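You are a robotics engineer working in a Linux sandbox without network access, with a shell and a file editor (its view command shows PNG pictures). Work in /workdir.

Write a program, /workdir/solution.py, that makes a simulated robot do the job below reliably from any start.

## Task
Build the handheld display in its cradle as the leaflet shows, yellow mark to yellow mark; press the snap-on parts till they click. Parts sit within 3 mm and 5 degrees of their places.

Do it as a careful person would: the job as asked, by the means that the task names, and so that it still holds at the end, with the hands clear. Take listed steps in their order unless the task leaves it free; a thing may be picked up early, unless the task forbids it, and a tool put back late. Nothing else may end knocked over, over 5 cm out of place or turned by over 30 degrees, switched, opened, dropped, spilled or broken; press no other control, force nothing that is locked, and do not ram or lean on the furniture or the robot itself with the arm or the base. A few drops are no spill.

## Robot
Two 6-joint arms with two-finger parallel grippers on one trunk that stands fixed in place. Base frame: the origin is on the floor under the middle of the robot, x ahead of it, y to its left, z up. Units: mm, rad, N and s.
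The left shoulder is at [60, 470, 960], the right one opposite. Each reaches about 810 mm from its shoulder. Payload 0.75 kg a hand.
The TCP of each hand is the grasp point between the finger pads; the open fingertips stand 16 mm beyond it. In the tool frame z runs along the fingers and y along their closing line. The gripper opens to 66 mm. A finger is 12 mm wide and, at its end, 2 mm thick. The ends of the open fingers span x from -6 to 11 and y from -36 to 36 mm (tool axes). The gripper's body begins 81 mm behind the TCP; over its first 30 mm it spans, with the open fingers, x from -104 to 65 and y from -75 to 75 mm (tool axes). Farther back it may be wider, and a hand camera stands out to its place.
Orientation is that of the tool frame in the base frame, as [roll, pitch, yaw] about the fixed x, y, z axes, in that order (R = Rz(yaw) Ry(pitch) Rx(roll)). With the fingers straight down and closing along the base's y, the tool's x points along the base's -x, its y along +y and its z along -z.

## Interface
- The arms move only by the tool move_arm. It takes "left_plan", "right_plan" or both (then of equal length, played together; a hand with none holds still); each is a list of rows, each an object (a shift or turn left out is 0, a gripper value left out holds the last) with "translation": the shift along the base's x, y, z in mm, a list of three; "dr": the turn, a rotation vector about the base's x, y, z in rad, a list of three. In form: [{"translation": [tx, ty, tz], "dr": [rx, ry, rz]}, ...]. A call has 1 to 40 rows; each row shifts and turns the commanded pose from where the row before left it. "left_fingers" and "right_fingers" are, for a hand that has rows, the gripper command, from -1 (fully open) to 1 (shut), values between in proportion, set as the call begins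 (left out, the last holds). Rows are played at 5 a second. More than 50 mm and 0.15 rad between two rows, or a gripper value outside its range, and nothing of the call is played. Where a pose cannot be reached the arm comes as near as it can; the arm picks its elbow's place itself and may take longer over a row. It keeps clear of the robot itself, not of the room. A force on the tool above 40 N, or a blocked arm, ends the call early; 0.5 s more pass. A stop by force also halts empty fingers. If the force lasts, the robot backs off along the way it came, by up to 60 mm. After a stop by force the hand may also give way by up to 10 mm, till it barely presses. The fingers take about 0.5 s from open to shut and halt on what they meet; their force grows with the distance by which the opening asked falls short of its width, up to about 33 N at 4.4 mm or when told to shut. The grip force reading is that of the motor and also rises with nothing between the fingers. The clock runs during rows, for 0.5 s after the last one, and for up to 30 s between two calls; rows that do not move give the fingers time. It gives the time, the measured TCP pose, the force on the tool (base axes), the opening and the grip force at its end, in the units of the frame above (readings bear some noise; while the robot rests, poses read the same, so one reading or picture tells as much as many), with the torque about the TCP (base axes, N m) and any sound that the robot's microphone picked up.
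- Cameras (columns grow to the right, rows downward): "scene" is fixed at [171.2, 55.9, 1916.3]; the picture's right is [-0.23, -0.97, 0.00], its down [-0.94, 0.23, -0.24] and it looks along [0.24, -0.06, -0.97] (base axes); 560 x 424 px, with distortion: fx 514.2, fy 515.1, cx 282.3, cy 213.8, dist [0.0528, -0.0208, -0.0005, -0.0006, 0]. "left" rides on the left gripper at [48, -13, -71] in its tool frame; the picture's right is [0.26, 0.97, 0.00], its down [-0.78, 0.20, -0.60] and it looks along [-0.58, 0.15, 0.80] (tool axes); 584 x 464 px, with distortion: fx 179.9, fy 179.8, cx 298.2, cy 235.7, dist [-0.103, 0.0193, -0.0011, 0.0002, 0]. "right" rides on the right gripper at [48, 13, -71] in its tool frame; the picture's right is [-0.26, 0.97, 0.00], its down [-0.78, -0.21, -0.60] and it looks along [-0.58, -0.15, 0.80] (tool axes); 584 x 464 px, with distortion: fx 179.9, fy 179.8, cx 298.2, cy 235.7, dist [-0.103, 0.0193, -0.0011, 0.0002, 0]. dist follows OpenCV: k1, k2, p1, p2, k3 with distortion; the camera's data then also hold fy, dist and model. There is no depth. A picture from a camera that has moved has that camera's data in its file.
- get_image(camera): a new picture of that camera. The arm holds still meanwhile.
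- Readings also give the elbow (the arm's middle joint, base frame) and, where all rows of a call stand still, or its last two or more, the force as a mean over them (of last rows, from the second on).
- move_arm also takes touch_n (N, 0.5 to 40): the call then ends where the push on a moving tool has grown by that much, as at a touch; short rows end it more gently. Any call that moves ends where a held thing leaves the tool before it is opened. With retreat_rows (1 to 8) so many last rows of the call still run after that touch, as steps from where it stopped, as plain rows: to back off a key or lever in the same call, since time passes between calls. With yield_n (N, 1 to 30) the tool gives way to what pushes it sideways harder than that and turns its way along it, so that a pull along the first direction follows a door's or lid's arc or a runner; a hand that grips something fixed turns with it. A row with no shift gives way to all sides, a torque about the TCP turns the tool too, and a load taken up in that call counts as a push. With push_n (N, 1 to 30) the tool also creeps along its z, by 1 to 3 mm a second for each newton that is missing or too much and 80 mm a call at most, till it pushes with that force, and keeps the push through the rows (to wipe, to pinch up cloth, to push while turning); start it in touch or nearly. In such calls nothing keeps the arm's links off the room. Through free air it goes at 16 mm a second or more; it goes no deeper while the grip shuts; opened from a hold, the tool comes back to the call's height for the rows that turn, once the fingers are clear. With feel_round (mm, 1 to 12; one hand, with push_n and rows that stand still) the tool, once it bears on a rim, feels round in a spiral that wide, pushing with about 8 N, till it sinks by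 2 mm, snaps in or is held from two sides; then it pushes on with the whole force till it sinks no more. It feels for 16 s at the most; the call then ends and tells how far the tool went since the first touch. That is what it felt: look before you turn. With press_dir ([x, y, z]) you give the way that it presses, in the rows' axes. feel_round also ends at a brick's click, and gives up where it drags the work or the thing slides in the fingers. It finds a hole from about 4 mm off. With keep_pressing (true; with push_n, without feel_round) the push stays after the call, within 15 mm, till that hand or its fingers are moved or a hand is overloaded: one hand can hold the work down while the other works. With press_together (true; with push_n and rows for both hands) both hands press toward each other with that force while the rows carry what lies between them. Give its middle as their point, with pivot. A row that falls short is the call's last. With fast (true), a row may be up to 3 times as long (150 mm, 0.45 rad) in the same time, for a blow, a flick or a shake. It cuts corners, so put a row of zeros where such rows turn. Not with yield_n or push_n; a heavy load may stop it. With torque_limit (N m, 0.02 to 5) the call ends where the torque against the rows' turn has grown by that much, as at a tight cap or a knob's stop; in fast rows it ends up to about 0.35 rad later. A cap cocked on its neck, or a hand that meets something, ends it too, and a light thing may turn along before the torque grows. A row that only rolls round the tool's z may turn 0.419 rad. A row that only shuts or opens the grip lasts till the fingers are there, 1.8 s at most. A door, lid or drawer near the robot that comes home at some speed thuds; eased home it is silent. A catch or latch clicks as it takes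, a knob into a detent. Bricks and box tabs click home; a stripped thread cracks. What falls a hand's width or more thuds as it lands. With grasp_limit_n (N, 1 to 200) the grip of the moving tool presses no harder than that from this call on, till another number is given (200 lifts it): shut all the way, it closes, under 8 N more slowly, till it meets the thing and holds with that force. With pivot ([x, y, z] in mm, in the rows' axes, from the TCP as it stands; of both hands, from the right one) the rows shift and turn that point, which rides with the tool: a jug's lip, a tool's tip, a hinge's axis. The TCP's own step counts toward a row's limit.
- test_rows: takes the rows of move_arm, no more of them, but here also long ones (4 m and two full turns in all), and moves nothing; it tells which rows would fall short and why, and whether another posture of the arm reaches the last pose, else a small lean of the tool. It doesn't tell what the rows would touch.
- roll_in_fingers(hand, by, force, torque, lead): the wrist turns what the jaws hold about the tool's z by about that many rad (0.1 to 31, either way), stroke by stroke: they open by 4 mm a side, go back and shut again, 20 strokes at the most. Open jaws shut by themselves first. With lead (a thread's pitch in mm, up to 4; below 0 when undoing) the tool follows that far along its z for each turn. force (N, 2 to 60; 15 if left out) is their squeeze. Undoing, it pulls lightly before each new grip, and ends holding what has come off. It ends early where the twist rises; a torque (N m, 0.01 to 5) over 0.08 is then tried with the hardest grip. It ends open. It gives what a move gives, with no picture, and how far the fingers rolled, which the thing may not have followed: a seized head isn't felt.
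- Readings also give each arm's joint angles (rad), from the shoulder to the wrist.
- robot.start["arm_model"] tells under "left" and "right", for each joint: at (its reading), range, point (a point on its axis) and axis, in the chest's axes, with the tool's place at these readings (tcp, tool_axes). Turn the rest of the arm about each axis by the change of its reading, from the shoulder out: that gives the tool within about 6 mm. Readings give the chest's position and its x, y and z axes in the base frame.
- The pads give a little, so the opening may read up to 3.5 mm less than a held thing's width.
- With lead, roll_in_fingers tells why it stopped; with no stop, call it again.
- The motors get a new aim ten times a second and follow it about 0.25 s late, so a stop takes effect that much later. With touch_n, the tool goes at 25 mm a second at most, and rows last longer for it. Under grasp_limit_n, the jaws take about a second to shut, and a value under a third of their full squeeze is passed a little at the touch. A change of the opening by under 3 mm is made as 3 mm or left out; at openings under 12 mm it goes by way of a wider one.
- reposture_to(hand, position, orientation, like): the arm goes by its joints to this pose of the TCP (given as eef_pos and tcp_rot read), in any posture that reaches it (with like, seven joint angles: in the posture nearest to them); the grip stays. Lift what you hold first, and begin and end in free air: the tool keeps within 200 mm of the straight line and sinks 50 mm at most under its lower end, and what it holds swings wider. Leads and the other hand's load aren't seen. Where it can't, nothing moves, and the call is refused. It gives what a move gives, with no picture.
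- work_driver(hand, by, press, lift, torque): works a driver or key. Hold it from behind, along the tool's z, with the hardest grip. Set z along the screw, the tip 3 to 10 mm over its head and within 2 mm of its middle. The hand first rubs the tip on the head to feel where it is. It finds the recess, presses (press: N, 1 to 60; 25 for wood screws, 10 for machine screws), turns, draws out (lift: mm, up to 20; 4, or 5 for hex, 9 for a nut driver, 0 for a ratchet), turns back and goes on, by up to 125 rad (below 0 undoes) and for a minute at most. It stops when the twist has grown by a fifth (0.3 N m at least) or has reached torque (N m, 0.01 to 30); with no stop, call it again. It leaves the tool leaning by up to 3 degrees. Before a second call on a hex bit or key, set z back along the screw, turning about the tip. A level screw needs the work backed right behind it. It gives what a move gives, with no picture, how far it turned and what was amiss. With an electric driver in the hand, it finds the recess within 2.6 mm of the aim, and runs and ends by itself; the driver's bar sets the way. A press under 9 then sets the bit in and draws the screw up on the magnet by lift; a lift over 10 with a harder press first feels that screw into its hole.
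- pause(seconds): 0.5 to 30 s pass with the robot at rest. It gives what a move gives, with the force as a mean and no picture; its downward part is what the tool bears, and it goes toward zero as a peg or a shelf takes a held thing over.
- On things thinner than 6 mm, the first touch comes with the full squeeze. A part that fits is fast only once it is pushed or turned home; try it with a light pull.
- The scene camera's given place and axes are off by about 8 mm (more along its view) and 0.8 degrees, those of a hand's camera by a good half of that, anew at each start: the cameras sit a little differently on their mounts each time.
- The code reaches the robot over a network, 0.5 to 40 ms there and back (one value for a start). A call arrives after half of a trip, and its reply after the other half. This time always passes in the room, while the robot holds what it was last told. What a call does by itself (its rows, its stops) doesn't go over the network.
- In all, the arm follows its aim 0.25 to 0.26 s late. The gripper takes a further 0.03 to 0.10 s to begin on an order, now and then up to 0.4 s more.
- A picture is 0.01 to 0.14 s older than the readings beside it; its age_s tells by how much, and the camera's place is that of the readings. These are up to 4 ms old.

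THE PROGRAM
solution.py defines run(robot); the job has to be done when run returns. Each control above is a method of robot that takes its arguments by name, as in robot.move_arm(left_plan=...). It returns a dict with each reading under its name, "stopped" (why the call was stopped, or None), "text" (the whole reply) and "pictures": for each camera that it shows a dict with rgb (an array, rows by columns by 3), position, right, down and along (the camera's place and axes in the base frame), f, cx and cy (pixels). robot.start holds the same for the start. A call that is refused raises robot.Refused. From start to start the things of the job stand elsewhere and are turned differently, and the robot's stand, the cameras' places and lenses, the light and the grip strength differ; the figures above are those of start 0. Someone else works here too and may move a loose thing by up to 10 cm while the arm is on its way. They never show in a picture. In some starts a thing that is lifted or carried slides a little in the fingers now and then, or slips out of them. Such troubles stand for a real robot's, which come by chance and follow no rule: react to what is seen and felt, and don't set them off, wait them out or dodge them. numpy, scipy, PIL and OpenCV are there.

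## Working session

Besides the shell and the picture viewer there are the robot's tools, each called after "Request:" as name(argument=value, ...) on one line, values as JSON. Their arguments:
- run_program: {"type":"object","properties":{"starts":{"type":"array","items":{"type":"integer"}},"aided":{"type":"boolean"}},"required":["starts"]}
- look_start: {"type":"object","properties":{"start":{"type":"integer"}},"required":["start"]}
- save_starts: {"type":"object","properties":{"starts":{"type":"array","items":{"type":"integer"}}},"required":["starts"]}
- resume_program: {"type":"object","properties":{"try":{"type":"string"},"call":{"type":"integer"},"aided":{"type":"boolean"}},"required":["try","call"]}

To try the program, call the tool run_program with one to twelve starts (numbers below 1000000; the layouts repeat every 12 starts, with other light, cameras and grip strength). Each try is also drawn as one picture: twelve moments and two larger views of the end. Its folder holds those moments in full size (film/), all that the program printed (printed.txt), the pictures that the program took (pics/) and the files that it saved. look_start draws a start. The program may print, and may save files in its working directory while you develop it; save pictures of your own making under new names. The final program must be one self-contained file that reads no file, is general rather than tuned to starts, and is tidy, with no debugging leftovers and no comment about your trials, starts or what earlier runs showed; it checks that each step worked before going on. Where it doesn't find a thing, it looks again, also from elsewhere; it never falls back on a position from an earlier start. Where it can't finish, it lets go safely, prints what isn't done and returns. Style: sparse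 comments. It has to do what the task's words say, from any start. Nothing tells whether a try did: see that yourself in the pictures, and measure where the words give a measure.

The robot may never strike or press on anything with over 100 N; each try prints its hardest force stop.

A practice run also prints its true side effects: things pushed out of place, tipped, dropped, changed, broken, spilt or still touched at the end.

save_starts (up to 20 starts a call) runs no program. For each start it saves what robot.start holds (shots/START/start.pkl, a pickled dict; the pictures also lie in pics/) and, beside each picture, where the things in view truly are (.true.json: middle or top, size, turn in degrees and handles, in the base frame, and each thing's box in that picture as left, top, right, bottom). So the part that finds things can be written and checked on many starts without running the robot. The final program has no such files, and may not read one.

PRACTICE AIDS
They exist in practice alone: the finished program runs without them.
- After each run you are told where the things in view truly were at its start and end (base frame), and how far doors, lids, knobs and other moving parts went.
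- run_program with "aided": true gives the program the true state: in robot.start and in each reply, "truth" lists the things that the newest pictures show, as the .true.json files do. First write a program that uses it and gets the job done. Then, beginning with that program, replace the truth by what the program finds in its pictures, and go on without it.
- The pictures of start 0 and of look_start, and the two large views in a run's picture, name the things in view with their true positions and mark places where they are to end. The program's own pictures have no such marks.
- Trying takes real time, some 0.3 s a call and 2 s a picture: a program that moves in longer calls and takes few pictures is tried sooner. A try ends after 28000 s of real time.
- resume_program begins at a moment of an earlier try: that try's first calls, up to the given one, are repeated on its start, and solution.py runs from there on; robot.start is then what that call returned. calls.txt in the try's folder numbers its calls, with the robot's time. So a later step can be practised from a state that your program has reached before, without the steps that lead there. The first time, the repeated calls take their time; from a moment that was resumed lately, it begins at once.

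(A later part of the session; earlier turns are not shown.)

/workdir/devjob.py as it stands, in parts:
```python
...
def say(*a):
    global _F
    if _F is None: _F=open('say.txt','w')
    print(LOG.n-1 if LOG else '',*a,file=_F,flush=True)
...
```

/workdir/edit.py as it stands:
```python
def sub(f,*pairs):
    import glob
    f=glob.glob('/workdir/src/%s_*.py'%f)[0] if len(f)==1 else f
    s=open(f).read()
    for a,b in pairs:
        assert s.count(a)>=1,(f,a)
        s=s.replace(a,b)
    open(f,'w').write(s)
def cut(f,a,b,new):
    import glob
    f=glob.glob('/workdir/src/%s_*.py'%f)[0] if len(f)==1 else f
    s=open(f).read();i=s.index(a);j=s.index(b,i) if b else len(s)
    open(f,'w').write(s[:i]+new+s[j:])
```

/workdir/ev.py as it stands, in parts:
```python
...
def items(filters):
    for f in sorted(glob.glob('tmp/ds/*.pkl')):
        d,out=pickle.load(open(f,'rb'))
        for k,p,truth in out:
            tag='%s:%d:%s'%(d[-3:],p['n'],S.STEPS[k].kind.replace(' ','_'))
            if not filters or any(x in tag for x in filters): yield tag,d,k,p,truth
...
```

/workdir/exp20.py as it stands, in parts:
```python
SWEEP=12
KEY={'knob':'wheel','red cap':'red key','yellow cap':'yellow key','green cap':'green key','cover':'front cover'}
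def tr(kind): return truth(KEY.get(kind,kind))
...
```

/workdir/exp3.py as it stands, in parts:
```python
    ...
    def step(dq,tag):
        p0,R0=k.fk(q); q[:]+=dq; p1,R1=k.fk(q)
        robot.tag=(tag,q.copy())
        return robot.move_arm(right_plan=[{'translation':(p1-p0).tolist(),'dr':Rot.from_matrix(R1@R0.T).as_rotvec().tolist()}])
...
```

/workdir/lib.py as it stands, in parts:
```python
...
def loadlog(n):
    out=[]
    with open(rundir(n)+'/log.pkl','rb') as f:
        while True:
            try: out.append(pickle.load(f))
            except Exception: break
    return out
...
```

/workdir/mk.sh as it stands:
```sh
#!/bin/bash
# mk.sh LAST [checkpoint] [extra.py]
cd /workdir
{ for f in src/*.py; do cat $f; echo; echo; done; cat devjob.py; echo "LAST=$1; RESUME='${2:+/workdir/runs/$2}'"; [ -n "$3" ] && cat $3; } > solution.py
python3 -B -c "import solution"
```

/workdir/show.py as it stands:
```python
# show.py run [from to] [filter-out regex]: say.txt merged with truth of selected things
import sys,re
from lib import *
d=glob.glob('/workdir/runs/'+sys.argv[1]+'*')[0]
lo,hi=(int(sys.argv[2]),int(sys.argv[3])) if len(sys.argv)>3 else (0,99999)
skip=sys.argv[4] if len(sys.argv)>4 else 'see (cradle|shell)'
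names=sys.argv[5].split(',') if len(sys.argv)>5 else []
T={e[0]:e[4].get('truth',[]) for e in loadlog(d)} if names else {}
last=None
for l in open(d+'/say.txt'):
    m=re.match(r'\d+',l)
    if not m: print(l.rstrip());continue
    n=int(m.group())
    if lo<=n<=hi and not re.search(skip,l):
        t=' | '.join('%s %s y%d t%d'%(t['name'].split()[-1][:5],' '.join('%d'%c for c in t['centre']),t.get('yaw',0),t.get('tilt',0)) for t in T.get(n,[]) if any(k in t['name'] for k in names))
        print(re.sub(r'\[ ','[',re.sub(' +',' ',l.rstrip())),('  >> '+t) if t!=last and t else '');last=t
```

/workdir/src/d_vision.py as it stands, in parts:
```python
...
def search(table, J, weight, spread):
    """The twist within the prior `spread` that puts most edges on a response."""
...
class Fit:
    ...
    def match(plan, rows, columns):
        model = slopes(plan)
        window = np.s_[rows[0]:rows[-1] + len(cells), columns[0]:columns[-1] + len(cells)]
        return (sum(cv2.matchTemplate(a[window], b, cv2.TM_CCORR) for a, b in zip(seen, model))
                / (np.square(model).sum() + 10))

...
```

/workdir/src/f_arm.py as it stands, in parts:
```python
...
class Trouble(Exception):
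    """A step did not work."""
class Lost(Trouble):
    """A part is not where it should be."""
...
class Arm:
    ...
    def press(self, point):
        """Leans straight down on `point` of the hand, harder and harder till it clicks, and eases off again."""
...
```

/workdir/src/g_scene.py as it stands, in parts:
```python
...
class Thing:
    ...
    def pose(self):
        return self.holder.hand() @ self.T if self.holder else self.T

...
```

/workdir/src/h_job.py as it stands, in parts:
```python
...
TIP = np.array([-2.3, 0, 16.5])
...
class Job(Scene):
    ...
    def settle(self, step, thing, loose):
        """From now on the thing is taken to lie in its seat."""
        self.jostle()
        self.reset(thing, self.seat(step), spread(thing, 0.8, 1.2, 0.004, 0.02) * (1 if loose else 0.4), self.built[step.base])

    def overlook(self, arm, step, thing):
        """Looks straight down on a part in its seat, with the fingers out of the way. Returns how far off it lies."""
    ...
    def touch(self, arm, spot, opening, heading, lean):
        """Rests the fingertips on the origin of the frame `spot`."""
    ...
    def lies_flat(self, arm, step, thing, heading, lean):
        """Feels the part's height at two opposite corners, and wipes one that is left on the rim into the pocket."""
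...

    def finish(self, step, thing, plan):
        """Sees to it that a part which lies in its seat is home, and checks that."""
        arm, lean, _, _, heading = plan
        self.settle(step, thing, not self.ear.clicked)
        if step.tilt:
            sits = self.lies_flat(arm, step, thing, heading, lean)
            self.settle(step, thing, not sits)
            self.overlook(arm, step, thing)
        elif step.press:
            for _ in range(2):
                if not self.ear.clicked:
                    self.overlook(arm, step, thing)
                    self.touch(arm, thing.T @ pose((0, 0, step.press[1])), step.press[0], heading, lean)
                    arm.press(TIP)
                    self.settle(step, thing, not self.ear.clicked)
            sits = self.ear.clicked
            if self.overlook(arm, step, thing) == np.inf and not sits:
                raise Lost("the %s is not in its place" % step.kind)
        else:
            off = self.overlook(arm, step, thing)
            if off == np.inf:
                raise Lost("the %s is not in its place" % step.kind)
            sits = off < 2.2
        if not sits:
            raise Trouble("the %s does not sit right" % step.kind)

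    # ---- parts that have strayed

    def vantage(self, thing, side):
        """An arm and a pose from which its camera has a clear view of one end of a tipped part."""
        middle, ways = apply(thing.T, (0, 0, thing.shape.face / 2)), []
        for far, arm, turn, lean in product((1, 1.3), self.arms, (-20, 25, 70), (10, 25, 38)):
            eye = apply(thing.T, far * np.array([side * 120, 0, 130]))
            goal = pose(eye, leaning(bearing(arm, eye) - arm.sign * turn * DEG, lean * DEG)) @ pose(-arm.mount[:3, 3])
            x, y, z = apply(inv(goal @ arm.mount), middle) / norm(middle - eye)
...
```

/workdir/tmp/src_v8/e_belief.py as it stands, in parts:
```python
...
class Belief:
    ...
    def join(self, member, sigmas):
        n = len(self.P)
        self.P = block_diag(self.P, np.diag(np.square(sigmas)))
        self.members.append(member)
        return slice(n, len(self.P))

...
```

```bash
cd /workdir && python3 -B show.py 043 385 600 'see (cradle|shell)' "board,shell" | cut -c1-170; python3 - <<'E'
from lib import *
for e in loadlog(43):
    if 'left_fingers' in e[3]: print(e[0],33*(1-e[3]['left_fingers']),e[4]['left_gripper_width'])
E
```

```text
389 see board OK 0.69 n608 s17 [-0.2 -0.2 -2.1 30.3 39. -5.8]   >> shell 500 -10 762 y-90 t0 | board 380 -19 840 y-90 t3
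392 see board OK 0.73 n608 s1 [0. -0. -0.2 5.7 1.7 0.2]   >> shell 500 -10 762 y-90 t0 | board 500 -10 817 y-90 t1
394 see board OK 0.73 n604 s0 [0. -0. -0.2 1.8 0.3 -0.1]   >> shell 500 -10 762 y-90 t0 | board 499 -9 797 y-90 t0
394 hover [-1. -1.6 15.3 3.3 3.8 1.6] 
394 nudge [-1.5 1. 15.8] F [-7.3 5.5 2.2] 
395 nudge [0.4 -0.4 14. ] F [-12.7 8.7 1.8]   >> shell 500 -10 762 y-90 t0 | board 501 -11 795 y-90 t0
396 nudge [-0.6 0.4 9. ] F [1.5 -2. 1.4]   >> shell 500 -10 762 y-90 t0 | board 500 -10 790 y-90 t0
397 nudge [-0.4 0.4 7. ] F [-3.6 2.4 2.9]   >> shell 500 -10 762 y-90 t0 | board 500 -10 788 y-90 t0
398 nudge [-0.6 0.6 3. ] F [-2.4 1.7 2.1]   >> shell 500 -10 762 y-90 t0 | board 500 -10 784 y-90 t0
399 nudge [-0.4 0.1 0.4] F [-4.3 4.1 5.2]   >> shell 500 -10 762 y-90 t0 | board 500 -10 781 y-90 t0
399 down [-0.1 -0.4 -0.1 7.8 -2.5 5.9] 
406 see board OK 0.69 n608 s1 [-0.1 -0. 0.1 -12.8 2.3 0.5]   >> shell 500 -11 762 y-90 t0 | board 380 -18 842 y-90 t1
409 see board OK 0.72 n605 s0 [0. 0. 0. -3.6 0.2 -0.5]   >> shell 500 -11 762 y-90 t0 | board 501 -11 819 y-90 t1
411 see board OK 0.72 n597 s0 [0. 0. 0. -2.9 -0.7 -0.5]   >> shell 500 -11 762 y-90 t0 | board 500 -11 800 y-90 t1
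411 hover [0.4 -1.1 18.5 1.7 -5.3 4.6] 
411 nudge [-1. -0.4 17.5] F [-1.9 2.9 2.2] 
412 nudge [0.8 0.5 15.7] F [-11.2 9. 1.6]   >> shell 500 -11 762 y-90 t0 | board 502 -10 798 y-90 t1
413 nudge [-0.1 0.3 8.5] F [-7.4 7.6 2. ]   >> shell 500 -11 762 y-90 t0 | board 501 -10 791 y-90 t1
414 nudge [-0.4 0.4 6. ] F [-8.4 6.8 2.7]   >> shell 500 -11 762 y-90 t0 | board 501 -10 788 y-90 t1
415 nudge [0.1 -0.1 3.2] F [-3.3 3.5 2.8]   >> shell 500 -11 762 y-90 t0 | board 501 -11 786 y-90 t1
416 nudge [-0.1 -0.1 0.5] F [-4.9 4.8 4.1]   >> shell 500 -11 762 y-90 t0 | board 501 -11 783 y-90 t1
417 nudge [0.2 -0.4 0.5] F [-2.7 1.7 2.8] 
418 nudge [0.3 -0.4 -0.9] F [-10.6 8.1 2.2]   >> shell 500 -11 762 y-90 t0 | board 501 -11 782 y-90 t1
418 down [0.4 0.3 0.1 -1. -3.7 2.7] 
425 see board OK 0.69 n611 s1 [0.1 -0.1 -0.5 6.6 4.7 2.9]   >> shell 500 -11 762 y-90 t0 | board 380 -19 842 y-90 t0
428 see board OK 0.71 n606 s0 [0. -0. -0.2 1.7 0.2 0.2]   >> shell 500 -11 762 y-90 t0 | board 501 -11 821 y-90 t1
430 see board OK 0.73 n609 s0 [0. -0. -0.1 1.2 0.8 -0.1]   >> shell 500 -11 762 y-90 t0 | board 498 -10 798 y-90 t0
430 hover [-1.1 -2.4 16.8 -5.5 3.2 -1.9] 
430 nudge [-2.4 1.7 14.4] F [-10.3 7.5 2.6] 
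431 nudge [-0.1 0.4 11.1] F [-12.2 9.1 2.8]   >> shell 500 -11 762 y-90 t0 | board 501 -11 795 y-90 t0
432 nudge [1.1 -0.3 9.7] F [-1. 1.1 2.6]   >> shell 500 -11 762 y-90 t0 | board 502 -12 794 y-90 t0
433 nudge [0.7 0. 7.5] F [-9.7 8.2 3.2]   >> shell 500 -11 762 y-90 t0 | board 501 -11 791 y-90 t0
434 nudge [0.1 -0.1 5.9] F [-6.7 6.4 1.6]   >> shell 500 -11 762 y-90 t0 | board 501 -12 790 y-90 t0
435 nudge [-0. -0. 3.6] F [-10.6 9.3 2.3]   >> shell 500 -11 762 y-90 t0 | board 501 -12 788 y-90 t0
436 nudge [0.7 -0.1 2.9] F [-7.3 6.4 4.4]   >> shell 500 -11 762 y-90 t0 | board 501 -11 787 y-90 t0
437 nudge [0.8 -0.3 2.9] F [-4. 4. 6.9]   >> shell 501 -11 762 y-90 t0 | board 501 -12 787 y-90 t0
437 down [1. 0.9 5.4 -1. -3.6 -0. ] 
442 see board OK 0.79 n475 s0 [-0. -0.5 -0.3 -0.1 0.1 2.4]   >> shell 500 -11 762 y-90 t0 | board 500 -11 781 y-90 t0
442 left True [-0. -0.4 -0.2 -0. 0.1 2.3] 
442 CHECKPOINT 8 
442 ALL DONE 
372 60.0 60.1
384 0.0 45.0
400 56.0 47.2
401 0.0 45.0
419 56.0 47.2
420 0.0 45.0
438 56.0 56.2
440 66.0 65.9
```

```bash
cd /workdir && python3 - <<'E'
import glob,re,collections
K='shell speaker battery sp1 sp2 sp3 sp4 board frame guide diffuser screen bezel cover red yellow green knob'.split()
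A=collections.defaultdict(list)
for d in sorted(glob.glob('runs/041*')+glob.glob('runs/040*')+glob.glob('runs/039*')):
    prev='';last=None;k=-1
    for l in open(d+'/say.txt'):
        if 'CHECKPOINT' in l:
            if last: A[K[k]].append(last)
            k=int(l.split()[-1]);last=None
        if re.match(r'\d+ +left (True|False)',l): last=re.search(r'(OK|NO) ([\d.]+)',prev).group(2)[1:]+('' if 'True' in l else '!')
        prev=l
for k,v in A.items(): print(k,' '.join(sorted(v)))
E
```

```text
shell .68 .70 .70 .71 .72 .72 .72 .72 .73 .73 .74 .74 .74 .74 .74 .74 .75 .75 .75 .75 .75 .76 .76 .76 .76 .77 .77 .78
speaker .80 .81 .82 .82 .82 .82 .83 .83 .83 .84 .84 .84 .85 .85 .85 .86 .86 .86 .87 .87 .87 .87 .87 .88 .89 .89 .89
battery .84 .84 .85 .85 .85 .85 .85 .85 .85 .86 .86 .86 .86 .86 .86 .86 .86 .86 .86 .87 .87 .87 .87 .87 .87 .87 .88
sp1 .91 .92 .92 .92 .93 .93 .93 .93 .93 .93 .94 .94 .94 .94 .94 .94 .94 .94 .94 .94 .94 .95 .95 .95 .95 .95 .96
sp2 .91 .91 .92 .92 .92 .92 .92 .92 .92 .93 .93 .93 .93 .93 .93 .94 .94 .94 .94 .94 .94 .94 .94 .94 .95 .96
sp3 .92 .92 .92 .93 .93 .93 .93 .93 .93 .93 .93 .93 .94 .94 .94 .94 .94 .94 .94 .94 .94 .95 .95 .95 .95 .95 .96
sp4 .91 .92 .92 .92 .93 .93 .93 .93 .93 .93 .93 .94 .94 .94 .94 .94 .94 .94 .94 .95 .95 .95 .95 .95 .95 .95 .96
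board .72 .73 .75 .75 .76 .77 .77 .77 .77 .77 .78 .78 .79 .79 .79 .79 .79 .79 .79 .79 .79 .80 .81 .81
frame .87 .88 .88 .89 .89 .89 .89 .89 .89 .90 .90 .90 .91 .91 .91 .91 .91 .91 .91 .91 .91 .91 .92 .92
guide .90 .91 .91 .91 .91 .91 .92 .92 .92 .92 .92 .93 .93 .93 .93 .93 .93 .93 .93 .93 .94 .94 .94
diffuser .91 .91 .91 .91 .92 .92 .93 .93 .93 .93 .93 .93 .93 .94 .94 .94 .94 .94 .94 .94 .94 .94 .95
screen .69 .70 .70 .71 .72 .72 .74 .74 .75 .75 .76 .77 .77 .78 .79 .79 .80 .81 .81 .82 .82 .83
bezel .62 .70 .72 .76 .77 .77 .78 .78 .79 .79 .79 .79 .80 .80 .80 .81 .81 .81 .82 .83 .83 .85
cover .35 .67 .68 .69 .69 .69 .69 .70 .70 .70 .71 .71 .71 .72 .72 .72 .73 .74 .74 .74 .77 .78
red .32! .38 .39 .39 .40 .42 .42 .48 .53 .54 .55 .55 .56 .56 .56 .57 .59 .59 .60 .60 .77
yellow .35 .36 .36 .37 .38 .38 .38 .40 .40 .40 .41 .41 .41 .41 .42 .43 .43 .44 .45 .59 .84
green .40 .40 .41 .42 .42 .43 .43 .44 .44 .45 .46 .46 .46 .46 .47 .48 .49 .49 .52
knob .76 .82 .83 .83 .83 .85 .85 .86 .86 .87 .88
```

```bash
cd /workdir && cat > e6.py <<'E'
from edit import *
cut('h','    def finish(','    # ---- parts that have strayed','''    def finish(self, step, thing, plan):
        """Sees to it that a part which lies in its seat is home, and checks that."""
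        arm, lean, _, _, heading = plan
        self.settle(step, thing, not self.ear.clicked)
        if step.tilt:
            sits = self.lies_flat(arm, step, thing, heading, lean)
            self.settle(step, thing, not sits)
        for _ in range(2):
            if step.press and not self.ear.clicked:
                self.overlook(arm, step, thing)
                self.touch(arm, thing.T @ pose((0, 0, step.press[1])), step.press[0], heading, lean)
                arm.press(TIP)
                self.settle(step, thing, not self.ear.clicked)
        off = self.overlook(arm, step, thing)
        if off == np.inf and not self.ear.clicked:
            raise Lost("the %s is not in its place" % step.kind)
        if not (sits if step.tilt else self.ear.clicked if step.press else off < 2.2):
            raise Trouble("the %s does not sit right" % step.kind)

''')
sub('/workdir/exp20.py',('SWEEP=12\n',''),('NDROP=6','NDROP=3'))
E
python3 e6.py; ./mk.sh 18 "" exp20.py
```

```text
(no output)
```

Request:
run_program(starts=[176,177,178,179,180,181,182,183,184,185,186,187], aided=true)

```text
start 176: the program ran to its end; ended at 2320 s after 1360 calls; force stops 0; side effects: none; picture: runs/044_start176/film.png
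truly, at the start (base frame, mm): back shell middle [326.0, -147.0, 752.0], turned -111.0 degrees; round speaker middle [508.0, -358.0, 745.0], turned -127.0 degrees; white spacer middle [624.0, -225.0, 752.0], turned -90.0 degrees; white spacer middle [624.0, -277.0, 752.0], turned -90.0 degrees; white spacer middle [624.0, -329.0, 752.0], turned -90.0 degrees; white spacer middle [624.0, -381.0, 752.0], turned -90.0 degrees; circuit board middle [470.0, 315.0, 771.0], turned -94.0 degrees; light guide middle [559.0, 347.0, 758.0], turned -99.0 degrees; diffuser middle [549.0, 256.0, 757.0], turned -96.0 degrees; black screen middle [539.0, 165.0, 758.0], turned -93.0 degrees; battery middle [341.0, -297.0, 745.0], turned -64.0 degrees; backlight frame middle [454.0, 171.0, 763.0], turned -96.0 degrees; steel bezel middle [633.0, 247.0, 756.0], turned -96.0 degrees; front cover middle [489.0, -227.0, 751.0], turned -111.0 degrees; red key cap middle [674.0, -225.0, 752.0], turned -90.0 degrees; yellow key cap middle [674.0, -277.0, 752.0], turned -90.0 degrees
truly, at the end (base frame, mm): back shell middle [500.0, -9.0, 762.0], turned -90.0 degrees; black screen middle [502.0, 12.0, 779.0], turned -90.0 degrees; steel bezel middle [501.0, 11.0, 780.0], turned -89.0 degrees; front cover middle [500.0, -9.0, 775.0], turned -91.0 degrees; red key cap middle [517.0, -36.0, 793.0], turned -75.0 degrees; yellow key cap middle [501.0, -36.0, 793.0], turned -119.0 degrees; green key cap middle [485.0, -36.0, 793.0], turned -118.0 degrees; black wheel cap middle [501.0, -63.0, 795.0], turned -59.0 degrees; tare key middle [409.0, -852.0, 791.0], slid to -0.0 (shut 0.0, open 2.0); panel holder middle [549.0, 256.0, 748.0], turned -96.0 degrees; peg holder middle [651.0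, -304.0, 745.0], turned -90.0 degrees; bench scale middle [335.0, -910.0, 778.0], turned 90.0 degrees
truly, parts that move: tare key slides from 0 (shut) to 2 (open) mm: -0 at the start, -0 to -0 on the way, -0 at the end

start 177: the program ran to its end; ended at 2242 s after 1392 calls; force stops 0; side effects: none; picture: runs/044_start177/film.png
truly, at the start (base frame, mm): back shell middle [425.0, -260.0, 752.0], turned -81.0 degrees; round speaker middle [477.0, -400.0, 745.0], turned -72.0 degrees; circuit board middle [390.0, 362.0, 771.0], turned -74.0 degrees; light guide middle [463.0, 423.0, 758.0], turned -79.0 degrees; diffuser middle [485.0, 334.0, 757.0], turned -76.0 degrees; black screen middle [506.0, 244.0, 758.0], turned -73.0 degrees; battery middle [399.0, -431.0, 745.0], turned -84.0 degrees; backlight frame middle [425.0, 221.0, 763.0], turned -76.0 degrees; steel bezel middle [567.0, 354.0, 756.0], turned -76.0 degrees; front cover middle [525.0, -249.0, 751.0], turned -80.0 degrees; black wheel cap middle [666.0, -339.0, 754.0], turned -105.0 degrees; tare key middle [409.0, -852.0, 791.0], slid to -0.0 (shut 0.0, open 2.0); bench scale middle [335.0, -910.0, 778.0], turned 90.0 degrees; panel holder middle [485.0, 334.0, 748.0], turned -76.0 degrees; scale power key middle [409.0, -968.0, 791.0], slid to -0.0 (shut 0.0, open 2.0); finished display module middle [650.0, -897.0, 969.0], turned -99.0 degrees
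truly, at the end (base frame, mm): back shell middle [500.0, -9.0, 762.0], turned -90.0 degrees; circuit board middle [500.0, -9.0, 781.0], turned -90.0 degrees; black screen middle [499.0, 10.0, 779.0], turned -92.0 degrees; steel bezel middle [500.0, 11.0, 780.0], turned -91.0 degrees; front cover middle [500.0, -9.0, 775.0], turned -89.0 degrees; red key cap middle [380.0, -9.0, 746.0], turned -69.0 degrees; yellow key cap middle [499.0, -36.0, 793.0], turned -90.0 degrees; black wheel cap middle [499.0, -63.0, 795.0], turned -74.0 degrees; panel holder middle [485.0, 334.0, 748.0], turned -76.0 degrees; tare key middle [409.0, -852.0, 791.0], slid to -0.0 (shut 0.0, open 2.0); bench scale middle [335.0, -910.0, 778.0], turned 90.0 degrees; peg holder middle [661.0, -256.0, 745.0], turned -105.0 degrees
truly, parts that move: tare key slides from 0 (shut) to 2 (open) mm: -0 at the start, -0 to -0 on the way, -0 at the end; scale power key slides from 0 (shut) to 2 (open) mm: -0 at the start, -0 to -0 on the way, -0 at the end

start 178: the program ran to its end; ended at 2159 s after 1383 calls; force stops 0; side effects: none; picture: runs/044_start178/film.png
truly, at the start (base frame, mm): back shell middle [367.0, -185.0, 752.0], turned -56.0 degrees; round speaker middle [494.0, -400.0, 745.0], turned -90.0 degrees; white spacer middle [627.0, -227.0, 752.0], turned -92.0 degrees; white spacer middle [625.0, -279.0, 752.0], turned -92.0 degrees; white spacer middle [623.0, -331.0, 752.0], turned -92.0 degrees; white spacer middle [621.0, -383.0, 752.0], turned -92.0 degrees; circuit board middle [463.0, 367.0, 771.0], turned -101.0 degrees; light guide middle [555.0, 389.0, 758.0], turned -106.0 degrees; diffuser middle [535.0, 299.0, 757.0], turned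 -103.0 degrees; black screen middle [514.0, 210.0, 758.0], turned -100.0 degrees; battery middle [407.0, -392.0, 745.0], turned -117.0 degrees; backlight frame middle [430.0, 226.0, 763.0], turned -103.0 degrees; steel bezel middle [617.0, 280.0, 756.0], turned -103.0 degrees; front cover middle [534.0, -234.0, 751.0], turned -104.0 degrees; red key cap middle [677.0, -229.0, 752.0], turned -92.0 degrees; yellow key cap middle [675.0, -281.0, 752.0], turned -92.0 degrees
truly, at the end (base frame, mm): back shell middle [500.0, -10.0, 762.0], turned -90.0 degrees; circuit board middle [500.0, -10.0, 781.0], turned -90.0 degrees; black screen middle [500.0, 10.0, 779.0], turned -90.0 degrees; steel bezel middle [500.0, 10.0, 780.0], turned -90.0 degrees; front cover middle [500.0, -10.0, 775.0], turned -91.0 degrees; red key cap middle [516.0, -37.0, 793.0], turned -5.0 degrees; yellow key cap middle [500.0, -37.0, 793.0], turned -126.0 degrees; green key cap middle [484.0, -37.0, 793.0], turned 179.0 degrees; black wheel cap middle [500.0, -64.0, 795.0], turned -63.0 degrees; panel holder middle [535.0, 299.0, 748.0], turned -103.0 degrees; tare key middle [409.0, -852.0, 791.0], slid to -0.0 (shut 0.0, open 2.0); peg holder middle [651.0, -306.0, 745.0], turned -92.0 degrees; bench scale middle [335.0, -910.0, 778.0], turned 90.0 degrees
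truly, parts that move: tare key slides from 0 (shut) to 2 (open) mm: -0 at the start, -0 to -0 on the way, -0 at the end

start 179: the program ran to its end; ended at 1447 s after 751 calls; force stops 0; side effects: none; picture: runs/044_start179/film.png
truly, at the start (base frame, mm): back shell middle [355.0, -150.0, 752.0], turned -124.0 degrees; round speaker middle [424.0, -415.0, 745.0], turned -124.0 degrees; white spacer middle [608.0, -353.0, 752.0], turned -89.0 degrees; white spacer middle [609.0, -405.0, 752.0], turned -89.0 degrees; circuit board middle [470.0, 326.0, 771.0], turned -86.0 degrees; light guide middle [554.0, 370.0, 758.0], turned -91.0 degrees; diffuser middle [557.0, 278.0, 757.0], turned -88.0 degrees; black screen middle [560.0, 186.0, 758.0], turned -85.0 degrees; battery middle [324.0, -403.0, 745.0], turned -81.0 degrees; backlight frame middle [475.0, 181.0, 763.0], turned -88.0 degrees; steel bezel middle [642.0, 281.0, 756.0], turned -88.0 degrees; front cover middle [500.0, -218.0, 751.0], turned -81.0 degrees; red key cap middle [656.0, -248.0, 752.0], turned -89.0 degrees; yellow key cap middle [657.0, -300.0, 752.0], turned -89.0 degrees; green key cap middle [658.0, -352.0, 752.0], turned -89.0 degrees; black wheel cap middle [659.0, -404.0, 754.0], turned -89.0 degrees
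truly, at the end (base frame, mm): back shell middle [500.0, -10.0, 762.0], turned -90.0 degrees; round speaker middle [501.0, -40.0, 759.0], turned -92.0 degrees; circuit board middle [498.0, 301.0, 767.0], turned -88.0 degrees; light guide middle [554.0, 370.0, 758.0], turned -91.0 degrees; diffuser middle [557.0, 278.0, 757.0], turned -88.0 degrees; black screen middle [560.0, 186.0, 758.0], turned -85.0 degrees; battery middle [500.0, 10.0, 759.0], turned -90.0 degrees; backlight frame middle [475.0, 181.0, 763.0], turned -88.0 degrees; steel bezel middle [642.0, 281.0, 756.0], turned -88.0 degrees; front cover middle [500.0, -218.0, 751.0], turned -81.0 degrees; panel holder middle [557.0, 278.0, 748.0], turned -88.0 degrees; tare key middle [409.0, -852.0, 791.0], slid to -0.0 (shut 0.0, open 2.0); peg holder middle [632.0, -327.0, 745.0], turned -88.0 degrees; bench scale middle [335.0, -910.0, 778.0], turned 90.0 degrees
truly, parts that move: tare key slides from 0 (shut) to 2 (open) mm: -0 at the start, -0 to -0 on the way, -0 at the end

start 180: the program ran to its end; ended at 1815 s after 1194 calls; force stops 0; side effects: none; picture: runs/044_start180/film.png
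truly, at the start (base frame, mm): back shell middle [356.0, -126.0, 752.0], turned -111.0 degrees; round speaker middle [441.0, -402.0, 745.0], turned -122.0 degrees; white spacer middle [631.0, -244.0, 752.0], turned -87.0 degrees; white spacer middle [634.0, -296.0, 752.0], turned -87.0 degrees; white spacer middle [636.0, -348.0, 752.0], turned -87.0 degrees; white spacer middle [639.0, -400.0, 752.0], turned -87.0 degrees; circuit board middle [342.0, 342.0, 771.0], turned -100.0 degrees; light guide middle [434.0, 365.0, 758.0], turned -105.0 degrees; diffuser middle [414.0, 275.0, 757.0], turned -102.0 degrees; black screen middle [395.0, 185.0, 758.0], turned -99.0 degrees; battery middle [372.0, -347.0, 745.0], turned -84.0 degrees; backlight frame middle [311.0, 200.0, 763.0], turned -102.0 degrees; steel bezel middle [497.0, 257.0, 756.0], turned -102.0 degrees; front cover middle [475.0, -222.0, 751.0], turned -102.0 degrees; red key cap middle [681.0, -241.0, 752.0], turned -87.0 degrees; yellow key cap middle [684.0, -293.0, 752.0], turned -87.0 degrees
truly, at the end (base frame, mm): back shell middle [500.0, -9.0, 762.0], turned -90.0 degrees; circuit board middle [501.0, -9.0, 781.0], turned -90.0 degrees; black screen middle [501.0, 11.0, 779.0], turned -92.0 degrees; steel bezel middle [501.0, 11.0, 779.0], turned -91.0 degrees; front cover middle [500.0, -9.0, 775.0], turned -90.0 degrees; red key cap middle [517.0, -36.0, 793.0], turned -68.0 degrees; yellow key cap middle [501.0, -36.0, 793.0], turned -116.0 degrees; green key cap middle [485.0, -36.0, 793.0], turned -119.0 degrees; black wheel cap middle [501.0, -63.0, 795.0], turned -43.0 degrees; panel holder middle [414.0, 275.0, 748.0], turned -102.0 degrees; tare key middle [409.0, -852.0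, 791.0], slid to -0.0 (shut 0.0, open 2.0); peg holder middle [655.0, -321.0, 745.0], turned -87.0 degrees; bench scale middle [335.0, -910.0, 778.0], turned 90.0 degrees
truly, parts that move: tare key slides from 0 (shut) to 2 (open) mm: -0 at the start, -0 to -0 on the way, -0 at the end

start 181: the program ran to its end; ended at 2085 s after 1297 calls; force stops 0; side effects: none; picture: runs/044_start181/film.png
truly, at the start (base frame, mm): back shell middle [367.0, -188.0, 752.0], turned -75.0 degrees; round speaker middle [514.0, -385.0, 745.0], turned -105.0 degrees; white spacer middle [628.0, -216.0, 752.0], turned -86.0 degrees; white spacer middle [631.0, -268.0, 752.0], turned -86.0 degrees; white spacer middle [634.0, -320.0, 752.0], turned -86.0 degrees; white spacer middle [637.0, -372.0, 752.0], turned -86.0 degrees; circuit board middle [401.0, 339.0, 771.0], turned -74.0 degrees; light guide middle [474.0, 400.0, 758.0], turned -79.0 degrees; diffuser middle [496.0, 311.0, 757.0], turned -76.0 degrees; black screen middle [518.0, 222.0, 758.0], turned -73.0 degrees; battery middle [462.0, -358.0, 745.0], turned -94.0 degrees; backlight frame middle [436.0, 198.0, 763.0], turned -76.0 degrees; steel bezel middle [578.0, 331.0, 756.0], turned -76.0 degrees; front cover middle [525.0, -208.0, 751.0], turned -97.0 degrees; red key cap middle [678.0, -213.0, 752.0], turned -86.0 degrees; yellow key cap middle [681.0, -265.0, 752.0], turned -86.0 degrees
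truly, at the end (base frame, mm): back shell middle [500.0, -9.0, 762.0], turned -90.0 degrees; circuit board middle [501.0, -9.0, 781.0], turned -90.0 degrees; black screen middle [501.0, 11.0, 779.0], turned -90.0 degrees; steel bezel middle [501.0, 11.0, 780.0], turned -90.0 degrees; front cover middle [500.0, -9.0, 775.0], turned -91.0 degrees; red key cap middle [517.0, -35.0, 793.0], turned -66.0 degrees; yellow key cap middle [501.0, -36.0, 793.0], turned -118.0 degrees; green key cap middle [486.0, -35.0, 794.0], turned -108.0 degrees; black wheel cap middle [501.0, -63.0, 795.0], turned -57.0 degrees; panel holder middle [496.0, 311.0, 748.0], turned -76.0 degrees; tare key middle [409.0, -852.0, 791.0], slid to -0.0 (shut 0.0, open 2.0); peg holder middle [660.0, -293.0, 745.0], turned -87.0 degrees; bench scale middle [335.0, -910.0, 778.0], turned 90.0 degrees
truly, parts that move: tare key slides from 0 (shut) to 2 (open) mm: -0 at the start, -0 to -0 on the way, -0 at the end

start 182: the program ran to its end; ended at 1804 s after 1223 calls; force stops 0; side effects: none; picture: runs/044_start182/film.png
truly, at the start (base frame, mm): back shell middle [398.0, -261.0, 752.0], turned -73.0 degrees; round speaker middle [557.0, -339.0, 745.0], turned -88.0 degrees; white spacer middle [611.0, -258.0, 752.0], turned -87.0 degrees; white spacer middle [614.0, -310.0, 752.0], turned -87.0 degrees; white spacer middle [616.0, -361.0, 752.0], turned -87.0 degrees; white spacer middle [619.0, -413.0, 752.0], turned -87.0 degrees; circuit board middle [398.0, 345.0, 771.0], turned -71.0 degrees; light guide middle [468.0, 410.0, 758.0], turned -76.0 degrees; diffuser middle [494.0, 321.0, 757.0], turned -73.0 degrees; black screen middle [520.0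, 233.0, 758.0], turned -70.0 degrees; battery middle [456.0, -430.0, 745.0], turned -109.0 degrees; backlight frame middle [439.0, 206.0, 763.0], turned -73.0 degrees; steel bezel middle [575.0, 346.0, 756.0], turned -73.0 degrees; front cover middle [517.0, -217.0, 751.0], turned -70.0 degrees; red key cap middle [661.0, -255.0, 752.0], turned -87.0 degrees; yellow key cap middle [664.0, -307.0, 752.0], turned -87.0 degrees
truly, at the end (base frame, mm): back shell middle [500.0, -9.0, 762.0], turned -90.0 degrees; circuit board middle [501.0, -9.0, 781.0], turned -90.0 degrees; black screen middle [501.0, 12.0, 779.0], turned -91.0 degrees; steel bezel middle [501.0, 11.0, 780.0], turned -91.0 degrees; front cover middle [500.0, -9.0, 775.0], turned -91.0 degrees; red key cap middle [517.0, -36.0, 793.0], turned -71.0 degrees; yellow key cap middle [501.0, -36.0, 793.0], turned -115.0 degrees; green key cap middle [485.0, -36.0, 793.0], turned -116.0 degrees; black wheel cap middle [501.0, -63.0, 795.0], turned -42.0 degrees; panel holder middle [494.0, 321.0, 748.0], turned -73.0 degrees; tare key middle [409.0, -852.0, 791.0], slid to -0.0 (shut 0.0, open 2.0); peg holder middle [639.0, -333.0, 745.0], turned -88.0 degrees; bench scale middle [335.0, -910.0, 778.0], turned 90.0 degrees
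truly, parts that move: tare key slides from 0 (shut) to 2 (open) mm: -0 at the start, -0 to -0 on the way, -0 at the end

start 183: the program ran to its end; ended at 2942 s after 1632 calls; force stops 0; side effects: none; picture: runs/044_start183/film.png
truly, at the start (base frame, mm): back shell middle [368.0, -240.0, 752.0], turned -99.0 degrees; round speaker middle [489.0, -441.0, 745.0], turned -77.0 degrees; white spacer middle [614.0, -240.0, 752.0], turned -89.0 degrees; white spacer middle [615.0, -292.0, 752.0], turned -89.0 degrees; white spacer middle [616.0, -344.0, 752.0], turned -89.0 degrees; white spacer middle [617.0, -396.0, 752.0], turned -89.0 degrees; circuit board middle [440.0, 408.0, 771.0], turned -109.0 degrees; light guide middle [534.0, 417.0, 758.0], turned -114.0 degrees; diffuser middle [502.0, 331.0, 757.0], turned -111.0 degrees; black screen middle [470.0, 245.0, 758.0], turned -108.0 degrees; battery middle [378.0, -370.0, 745.0], turned -73.0 degrees; backlight frame middle [389.0, 272.0, 763.0], turned -111.0 degrees; steel bezel middle [582.0, 301.0, 756.0], turned -111.0 degrees; front cover middle [519.0, -223.0, 751.0], turned -104.0 degrees; red key cap middle [664.0, -239.0, 752.0], turned -89.0 degrees; yellow key cap middle [665.0, -291.0, 752.0], turned -89.0 degrees
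truly, at the end (base frame, mm): back shell middle [500.0, -9.0, 762.0], turned -90.0 degrees; circuit board middle [501.0, -9.0, 781.0], turned -90.0 degrees; black screen middle [501.0, 11.0, 779.0], turned -90.0 degrees; steel bezel middle [501.0, 11.0, 780.0], turned -90.0 degrees; front cover middle [500.0, -9.0, 775.0], turned -91.0 degrees; red key cap middle [517.0, -36.0, 793.0], turned -75.0 degrees; yellow key cap middle [501.0, -36.0, 793.0], turned -118.0 degrees; green key cap middle [485.0, -36.0, 793.0], turned 93.0 degrees; black wheel cap middle [379.0, -10.0, 748.0], turned -40.0 degrees; panel holder middle [502.0, 331.0, 748.0], turned -111.0 degrees; tare key middle [409.0, -852.0, 791.0], slid to -0.0 (shut 0.0, open 2.0); peg holder middle [640.0, -318.0, 745.0], turned -88.0 degrees; bench scale middle [335.0, -910.0, 778.0], turned 90.0 degrees
truly, parts that move: tare key slides from 0 (shut) to 2 (open) mm: -0 at the start, -0 to -0 on the way, -0 at the end

start 184: the program ran to its end; ended at 1899 s after 1268 calls; force stops 0; side effects: none; picture: runs/044_start184/film.png
truly, at the start (base frame, mm): back shell middle [411.0, -209.0, 752.0], turned -76.0 degrees; round speaker middle [517.0, -355.0, 745.0], turned -91.0 degrees; white spacer middle [612.0, -226.0, 752.0], turned -90.0 degrees; white spacer middle [612.0, -278.0, 752.0], turned -90.0 degrees; white spacer middle [612.0, -330.0, 752.0], turned -90.0 degrees; white spacer middle [612.0, -382.0, 752.0], turned -90.0 degrees; circuit board middle [474.0, 340.0, 771.0], turned -86.0 degrees; light guide middle [558.0, 385.0, 758.0], turned -91.0 degrees; diffuser middle [561.0, 293.0, 757.0], turned -88.0 degrees; black screen middle [564.0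, 201.0, 758.0], turned -85.0 degrees; battery middle [383.0, -392.0, 745.0], turned -115.0 degrees; backlight frame middle [479.0, 195.0, 763.0], turned -88.0 degrees; steel bezel middle [646.0, 295.0, 756.0], turned -88.0 degrees; front cover middle [543.0, -231.0, 751.0], turned -90.0 degrees; red key cap middle [662.0, -226.0, 752.0], turned -90.0 degrees; yellow key cap middle [662.0, -278.0, 752.0], turned -90.0 degrees
truly, at the end (base frame, mm): back shell middle [500.0, -9.0, 762.0], turned -90.0 degrees; circuit board middle [501.0, -9.0, 781.0], turned -90.0 degrees; black screen middle [501.0, 11.0, 779.0], turned -91.0 degrees; steel bezel middle [501.0, 11.0, 779.0], turned -91.0 degrees; front cover middle [500.0, -9.0, 775.0], turned -91.0 degrees; red key cap middle [517.0, -36.0, 793.0], turned -75.0 degrees; yellow key cap middle [501.0, -36.0, 793.0], turned -117.0 degrees; green key cap middle [485.0, -36.0, 793.0], turned -120.0 degrees; black wheel cap middle [501.0, -63.0, 795.0], turned -60.0 degrees; panel holder middle [561.0, 293.0, 748.0], turned -88.0 degrees; tare key middle [409.0, -852.0, 791.0], slid to -0.0 (shut 0.0, open 2.0); peg holder middle [637.0, -304.0, 745.0], turned -90.0 degrees; bench scale middle [335.0, -910.0, 778.0], turned 90.0 degrees
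truly, parts that move: tare key slides from 0 (shut) to 2 (open) mm: -0 at the start, -0 to -0 on the way, -0 at the end

start 185: the program ran to its end; ended at 2281 s after 1453 calls; force stops 0; side effects: none; picture: runs/044_start185/film.png
truly, at the start (base frame, mm): back shell middle [442.0, -231.0, 752.0], turned -78.0 degrees; round speaker middle [434.0, -431.0, 745.0], turned -93.0 degrees; white spacer middle [614.0, -255.0, 752.0], turned -74.0 degrees; white spacer middle [628.0, -305.0, 752.0], turned -74.0 degrees; white spacer middle [643.0, -355.0, 752.0], turned -74.0 degrees; white spacer middle [658.0, -405.0, 752.0], turned -74.0 degrees; circuit board middle [351.0, 302.0, 771.0], turned -88.0 degrees; light guide middle [436.0, 343.0, 758.0], turned -93.0 degrees; diffuser middle [435.0, 251.0, 757.0], turned -90.0 degrees; black screen middle [435.0, 159.0, 758.0], turned -87.0 degrees; battery middle [329.0, -398.0, 745.0], turned -119.0 degrees; backlight frame middle [350.0, 157.0, 763.0], turned -90.0 degrees; steel bezel middle [520.0, 250.0, 756.0], turned -90.0 degrees; front cover middle [535.0, -235.0, 751.0], turned -88.0 degrees; red key cap middle [662.0, -241.0, 752.0], turned -74.0 degrees; yellow key cap middle [676.0, -291.0, 752.0], turned -74.0 degrees
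truly, at the end (base frame, mm): back shell middle [500.0, -9.0, 762.0], turned -90.0 degrees; circuit board middle [501.0, -9.0, 781.0], turned -90.0 degrees; black screen middle [501.0, 11.0, 779.0], turned -90.0 degrees; steel bezel middle [501.0, 11.0, 780.0], turned -90.0 degrees; front cover middle [500.0, -9.0, 775.0], turned -89.0 degrees; red key cap middle [380.0, -10.0, 746.0], turned -63.0 degrees; panel holder middle [435.0, 251.0, 748.0], turned -90.0 degrees; tare key middle [409.0, -852.0, 791.0], slid to -0.0 (shut 0.0, open 2.0); peg holder middle [660.0, -324.0, 745.0], turned -74.0 degrees; bench scale middle [335.0, -910.0, 778.0], turned 90.0 degrees
truly, parts that move: tare key slides from 0 (shut) to 2 (open) mm: -0 at the start, -0 to -0 on the way, -0 at the end

start 186: the program ran to its end; ended at 4855 s after 2174 calls; force stops 0; side effects: none; picture: runs/044_start186/film.png
truly, at the start (base frame, mm): back shell middle [423.0, -239.0, 752.0], turned -105.0 degrees; round speaker middle [503.0, -395.0, 745.0], turned -77.0 degrees; white spacer middle [619.0, -227.0, 752.0], turned -88.0 degrees; white spacer middle [621.0, -279.0, 752.0], turned -88.0 degrees; white spacer middle [622.0, -331.0, 752.0], turned -88.0 degrees; white spacer middle [624.0, -383.0, 752.0], turned -88.0 degrees; circuit board middle [432.0, 340.0, 771.0], turned -65.0 degrees; light guide middle [494.0, 413.0, 758.0], turned -70.0 degrees; diffuser middle [530.0, 328.0, 757.0], turned -67.0 degrees; black screen middle [567.0, 244.0, 758.0], turned -64.0 degrees; battery middle [444.0, -396.0, 745.0], turned -76.0 degrees; backlight frame middle [490.0, 207.0, 763.0], turned -67.0 degrees; steel bezel middle [608.0, 362.0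, 756.0], turned -67.0 degrees; front cover middle [525.0, -284.0, 751.0], turned -94.0 degrees; red key cap middle [669.0, -226.0, 752.0], turned -88.0 degrees; yellow key cap middle [671.0, -278.0, 752.0], turned -88.0 degrees
truly, at the end (base frame, mm): back shell middle [500.0, -10.0, 762.0], turned -90.0 degrees; black screen middle [500.0, 10.0, 779.0], turned -89.0 degrees; steel bezel middle [500.0, 10.0, 780.0], turned -89.0 degrees; front cover middle [500.0, -10.0, 775.0], turned -91.0 degrees; red key cap middle [516.0, -37.0, 793.0], turned -73.0 degrees; green key cap middle [484.0, -37.0, 793.0], turned -112.0 degrees; black wheel cap middle [500.0, -64.0, 795.0], turned -62.0 degrees; panel holder middle [530.0, 328.0, 748.0], turned -67.0 degrees; tare key middle [409.0, -852.0, 791.0], slid to -0.0 (shut 0.0, open 2.0); peg holder middle [640.0, -304.0, 745.0], turned -87.0 degrees; bench scale middle [335.0, -910.0, 778.0], turned 90.0 degrees
truly, parts that move: tare key slides from 0 (shut) to 2 (open) mm: -0 at the start, -0 to -0 on the way, -0 at the end

start 187: the program ran to its end; ended at 2835 s after 1615 calls; force stops 0; side effects: none; picture: runs/044_start187/film.png
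truly, at the start (base frame, mm): back shell middle [341.0, -216.0, 752.0], turned -102.0 degrees; round speaker middle [490.0, -364.0, 745.0], turned -57.0 degrees; white spacer middle [616.0, -226.0, 752.0], turned -93.0 degrees; white spacer middle [613.0, -278.0, 752.0], turned -93.0 degrees; white spacer middle [611.0, -330.0, 752.0], turned -93.0 degrees; white spacer middle [608.0, -382.0, 752.0], turned -93.0 degrees; circuit board middle [453.0, 328.0, 771.0], turned -87.0 degrees; light guide middle [537.0, 370.0, 758.0], turned -92.0 degrees; diffuser middle [538.0, 278.0, 757.0], turned -89.0 degrees; black screen middle [539.0, 186.0, 758.0], turned -86.0 degrees; battery middle [405.0, -356.0, 745.0], turned -64.0 degrees; backlight frame middle [454.0, 183.0, 763.0], turned -89.0 degrees; steel bezel middle [623.0, 279.0, 756.0], turned -89.0 degrees; front cover middle [520.0, -218.0, 751.0], turned -96.0 degrees; red key cap middle [666.0, -228.0, 752.0], turned -93.0 degrees; yellow key cap middle [663.0, -280.0, 752.0], turned -93.0 degrees
truly, at the end (base frame, mm): back shell middle [500.0, -9.0, 762.0], turned -90.0 degrees; circuit board middle [500.0, -9.0, 781.0], turned -90.0 degrees; black screen middle [500.0, 10.0, 779.0], turned -89.0 degrees; steel bezel middle [500.0, 11.0, 780.0], turned -89.0 degrees; front cover middle [500.0, -9.0, 775.0], turned -90.0 degrees; red key cap middle [517.0, -36.0, 793.0], turned -72.0 degrees; yellow key cap middle [501.0, -36.0, 793.0], turned 153.0 degrees; green key cap middle [485.0, -36.0, 793.0], turned -122.0 degrees; black wheel cap middle [501.0, -63.0, 795.0], turned -35.0 degrees; panel holder middle [538.0, 278.0, 748.0], turned -89.0 degrees; tare key middle [409.0, -852.0, 791.0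], slid to -0.0 (shut 0.0, open 2.0); peg holder middle [639.0, -306.0, 745.0], turned -93.0 degrees; bench scale middle [335.0, -910.0, 778.0], turned 90.0 degrees
truly, parts that move: tare key slides from 0 (shut) to 2 (open) mm: -0 at the start, -0 to -0 on the way, -0 at the end
```

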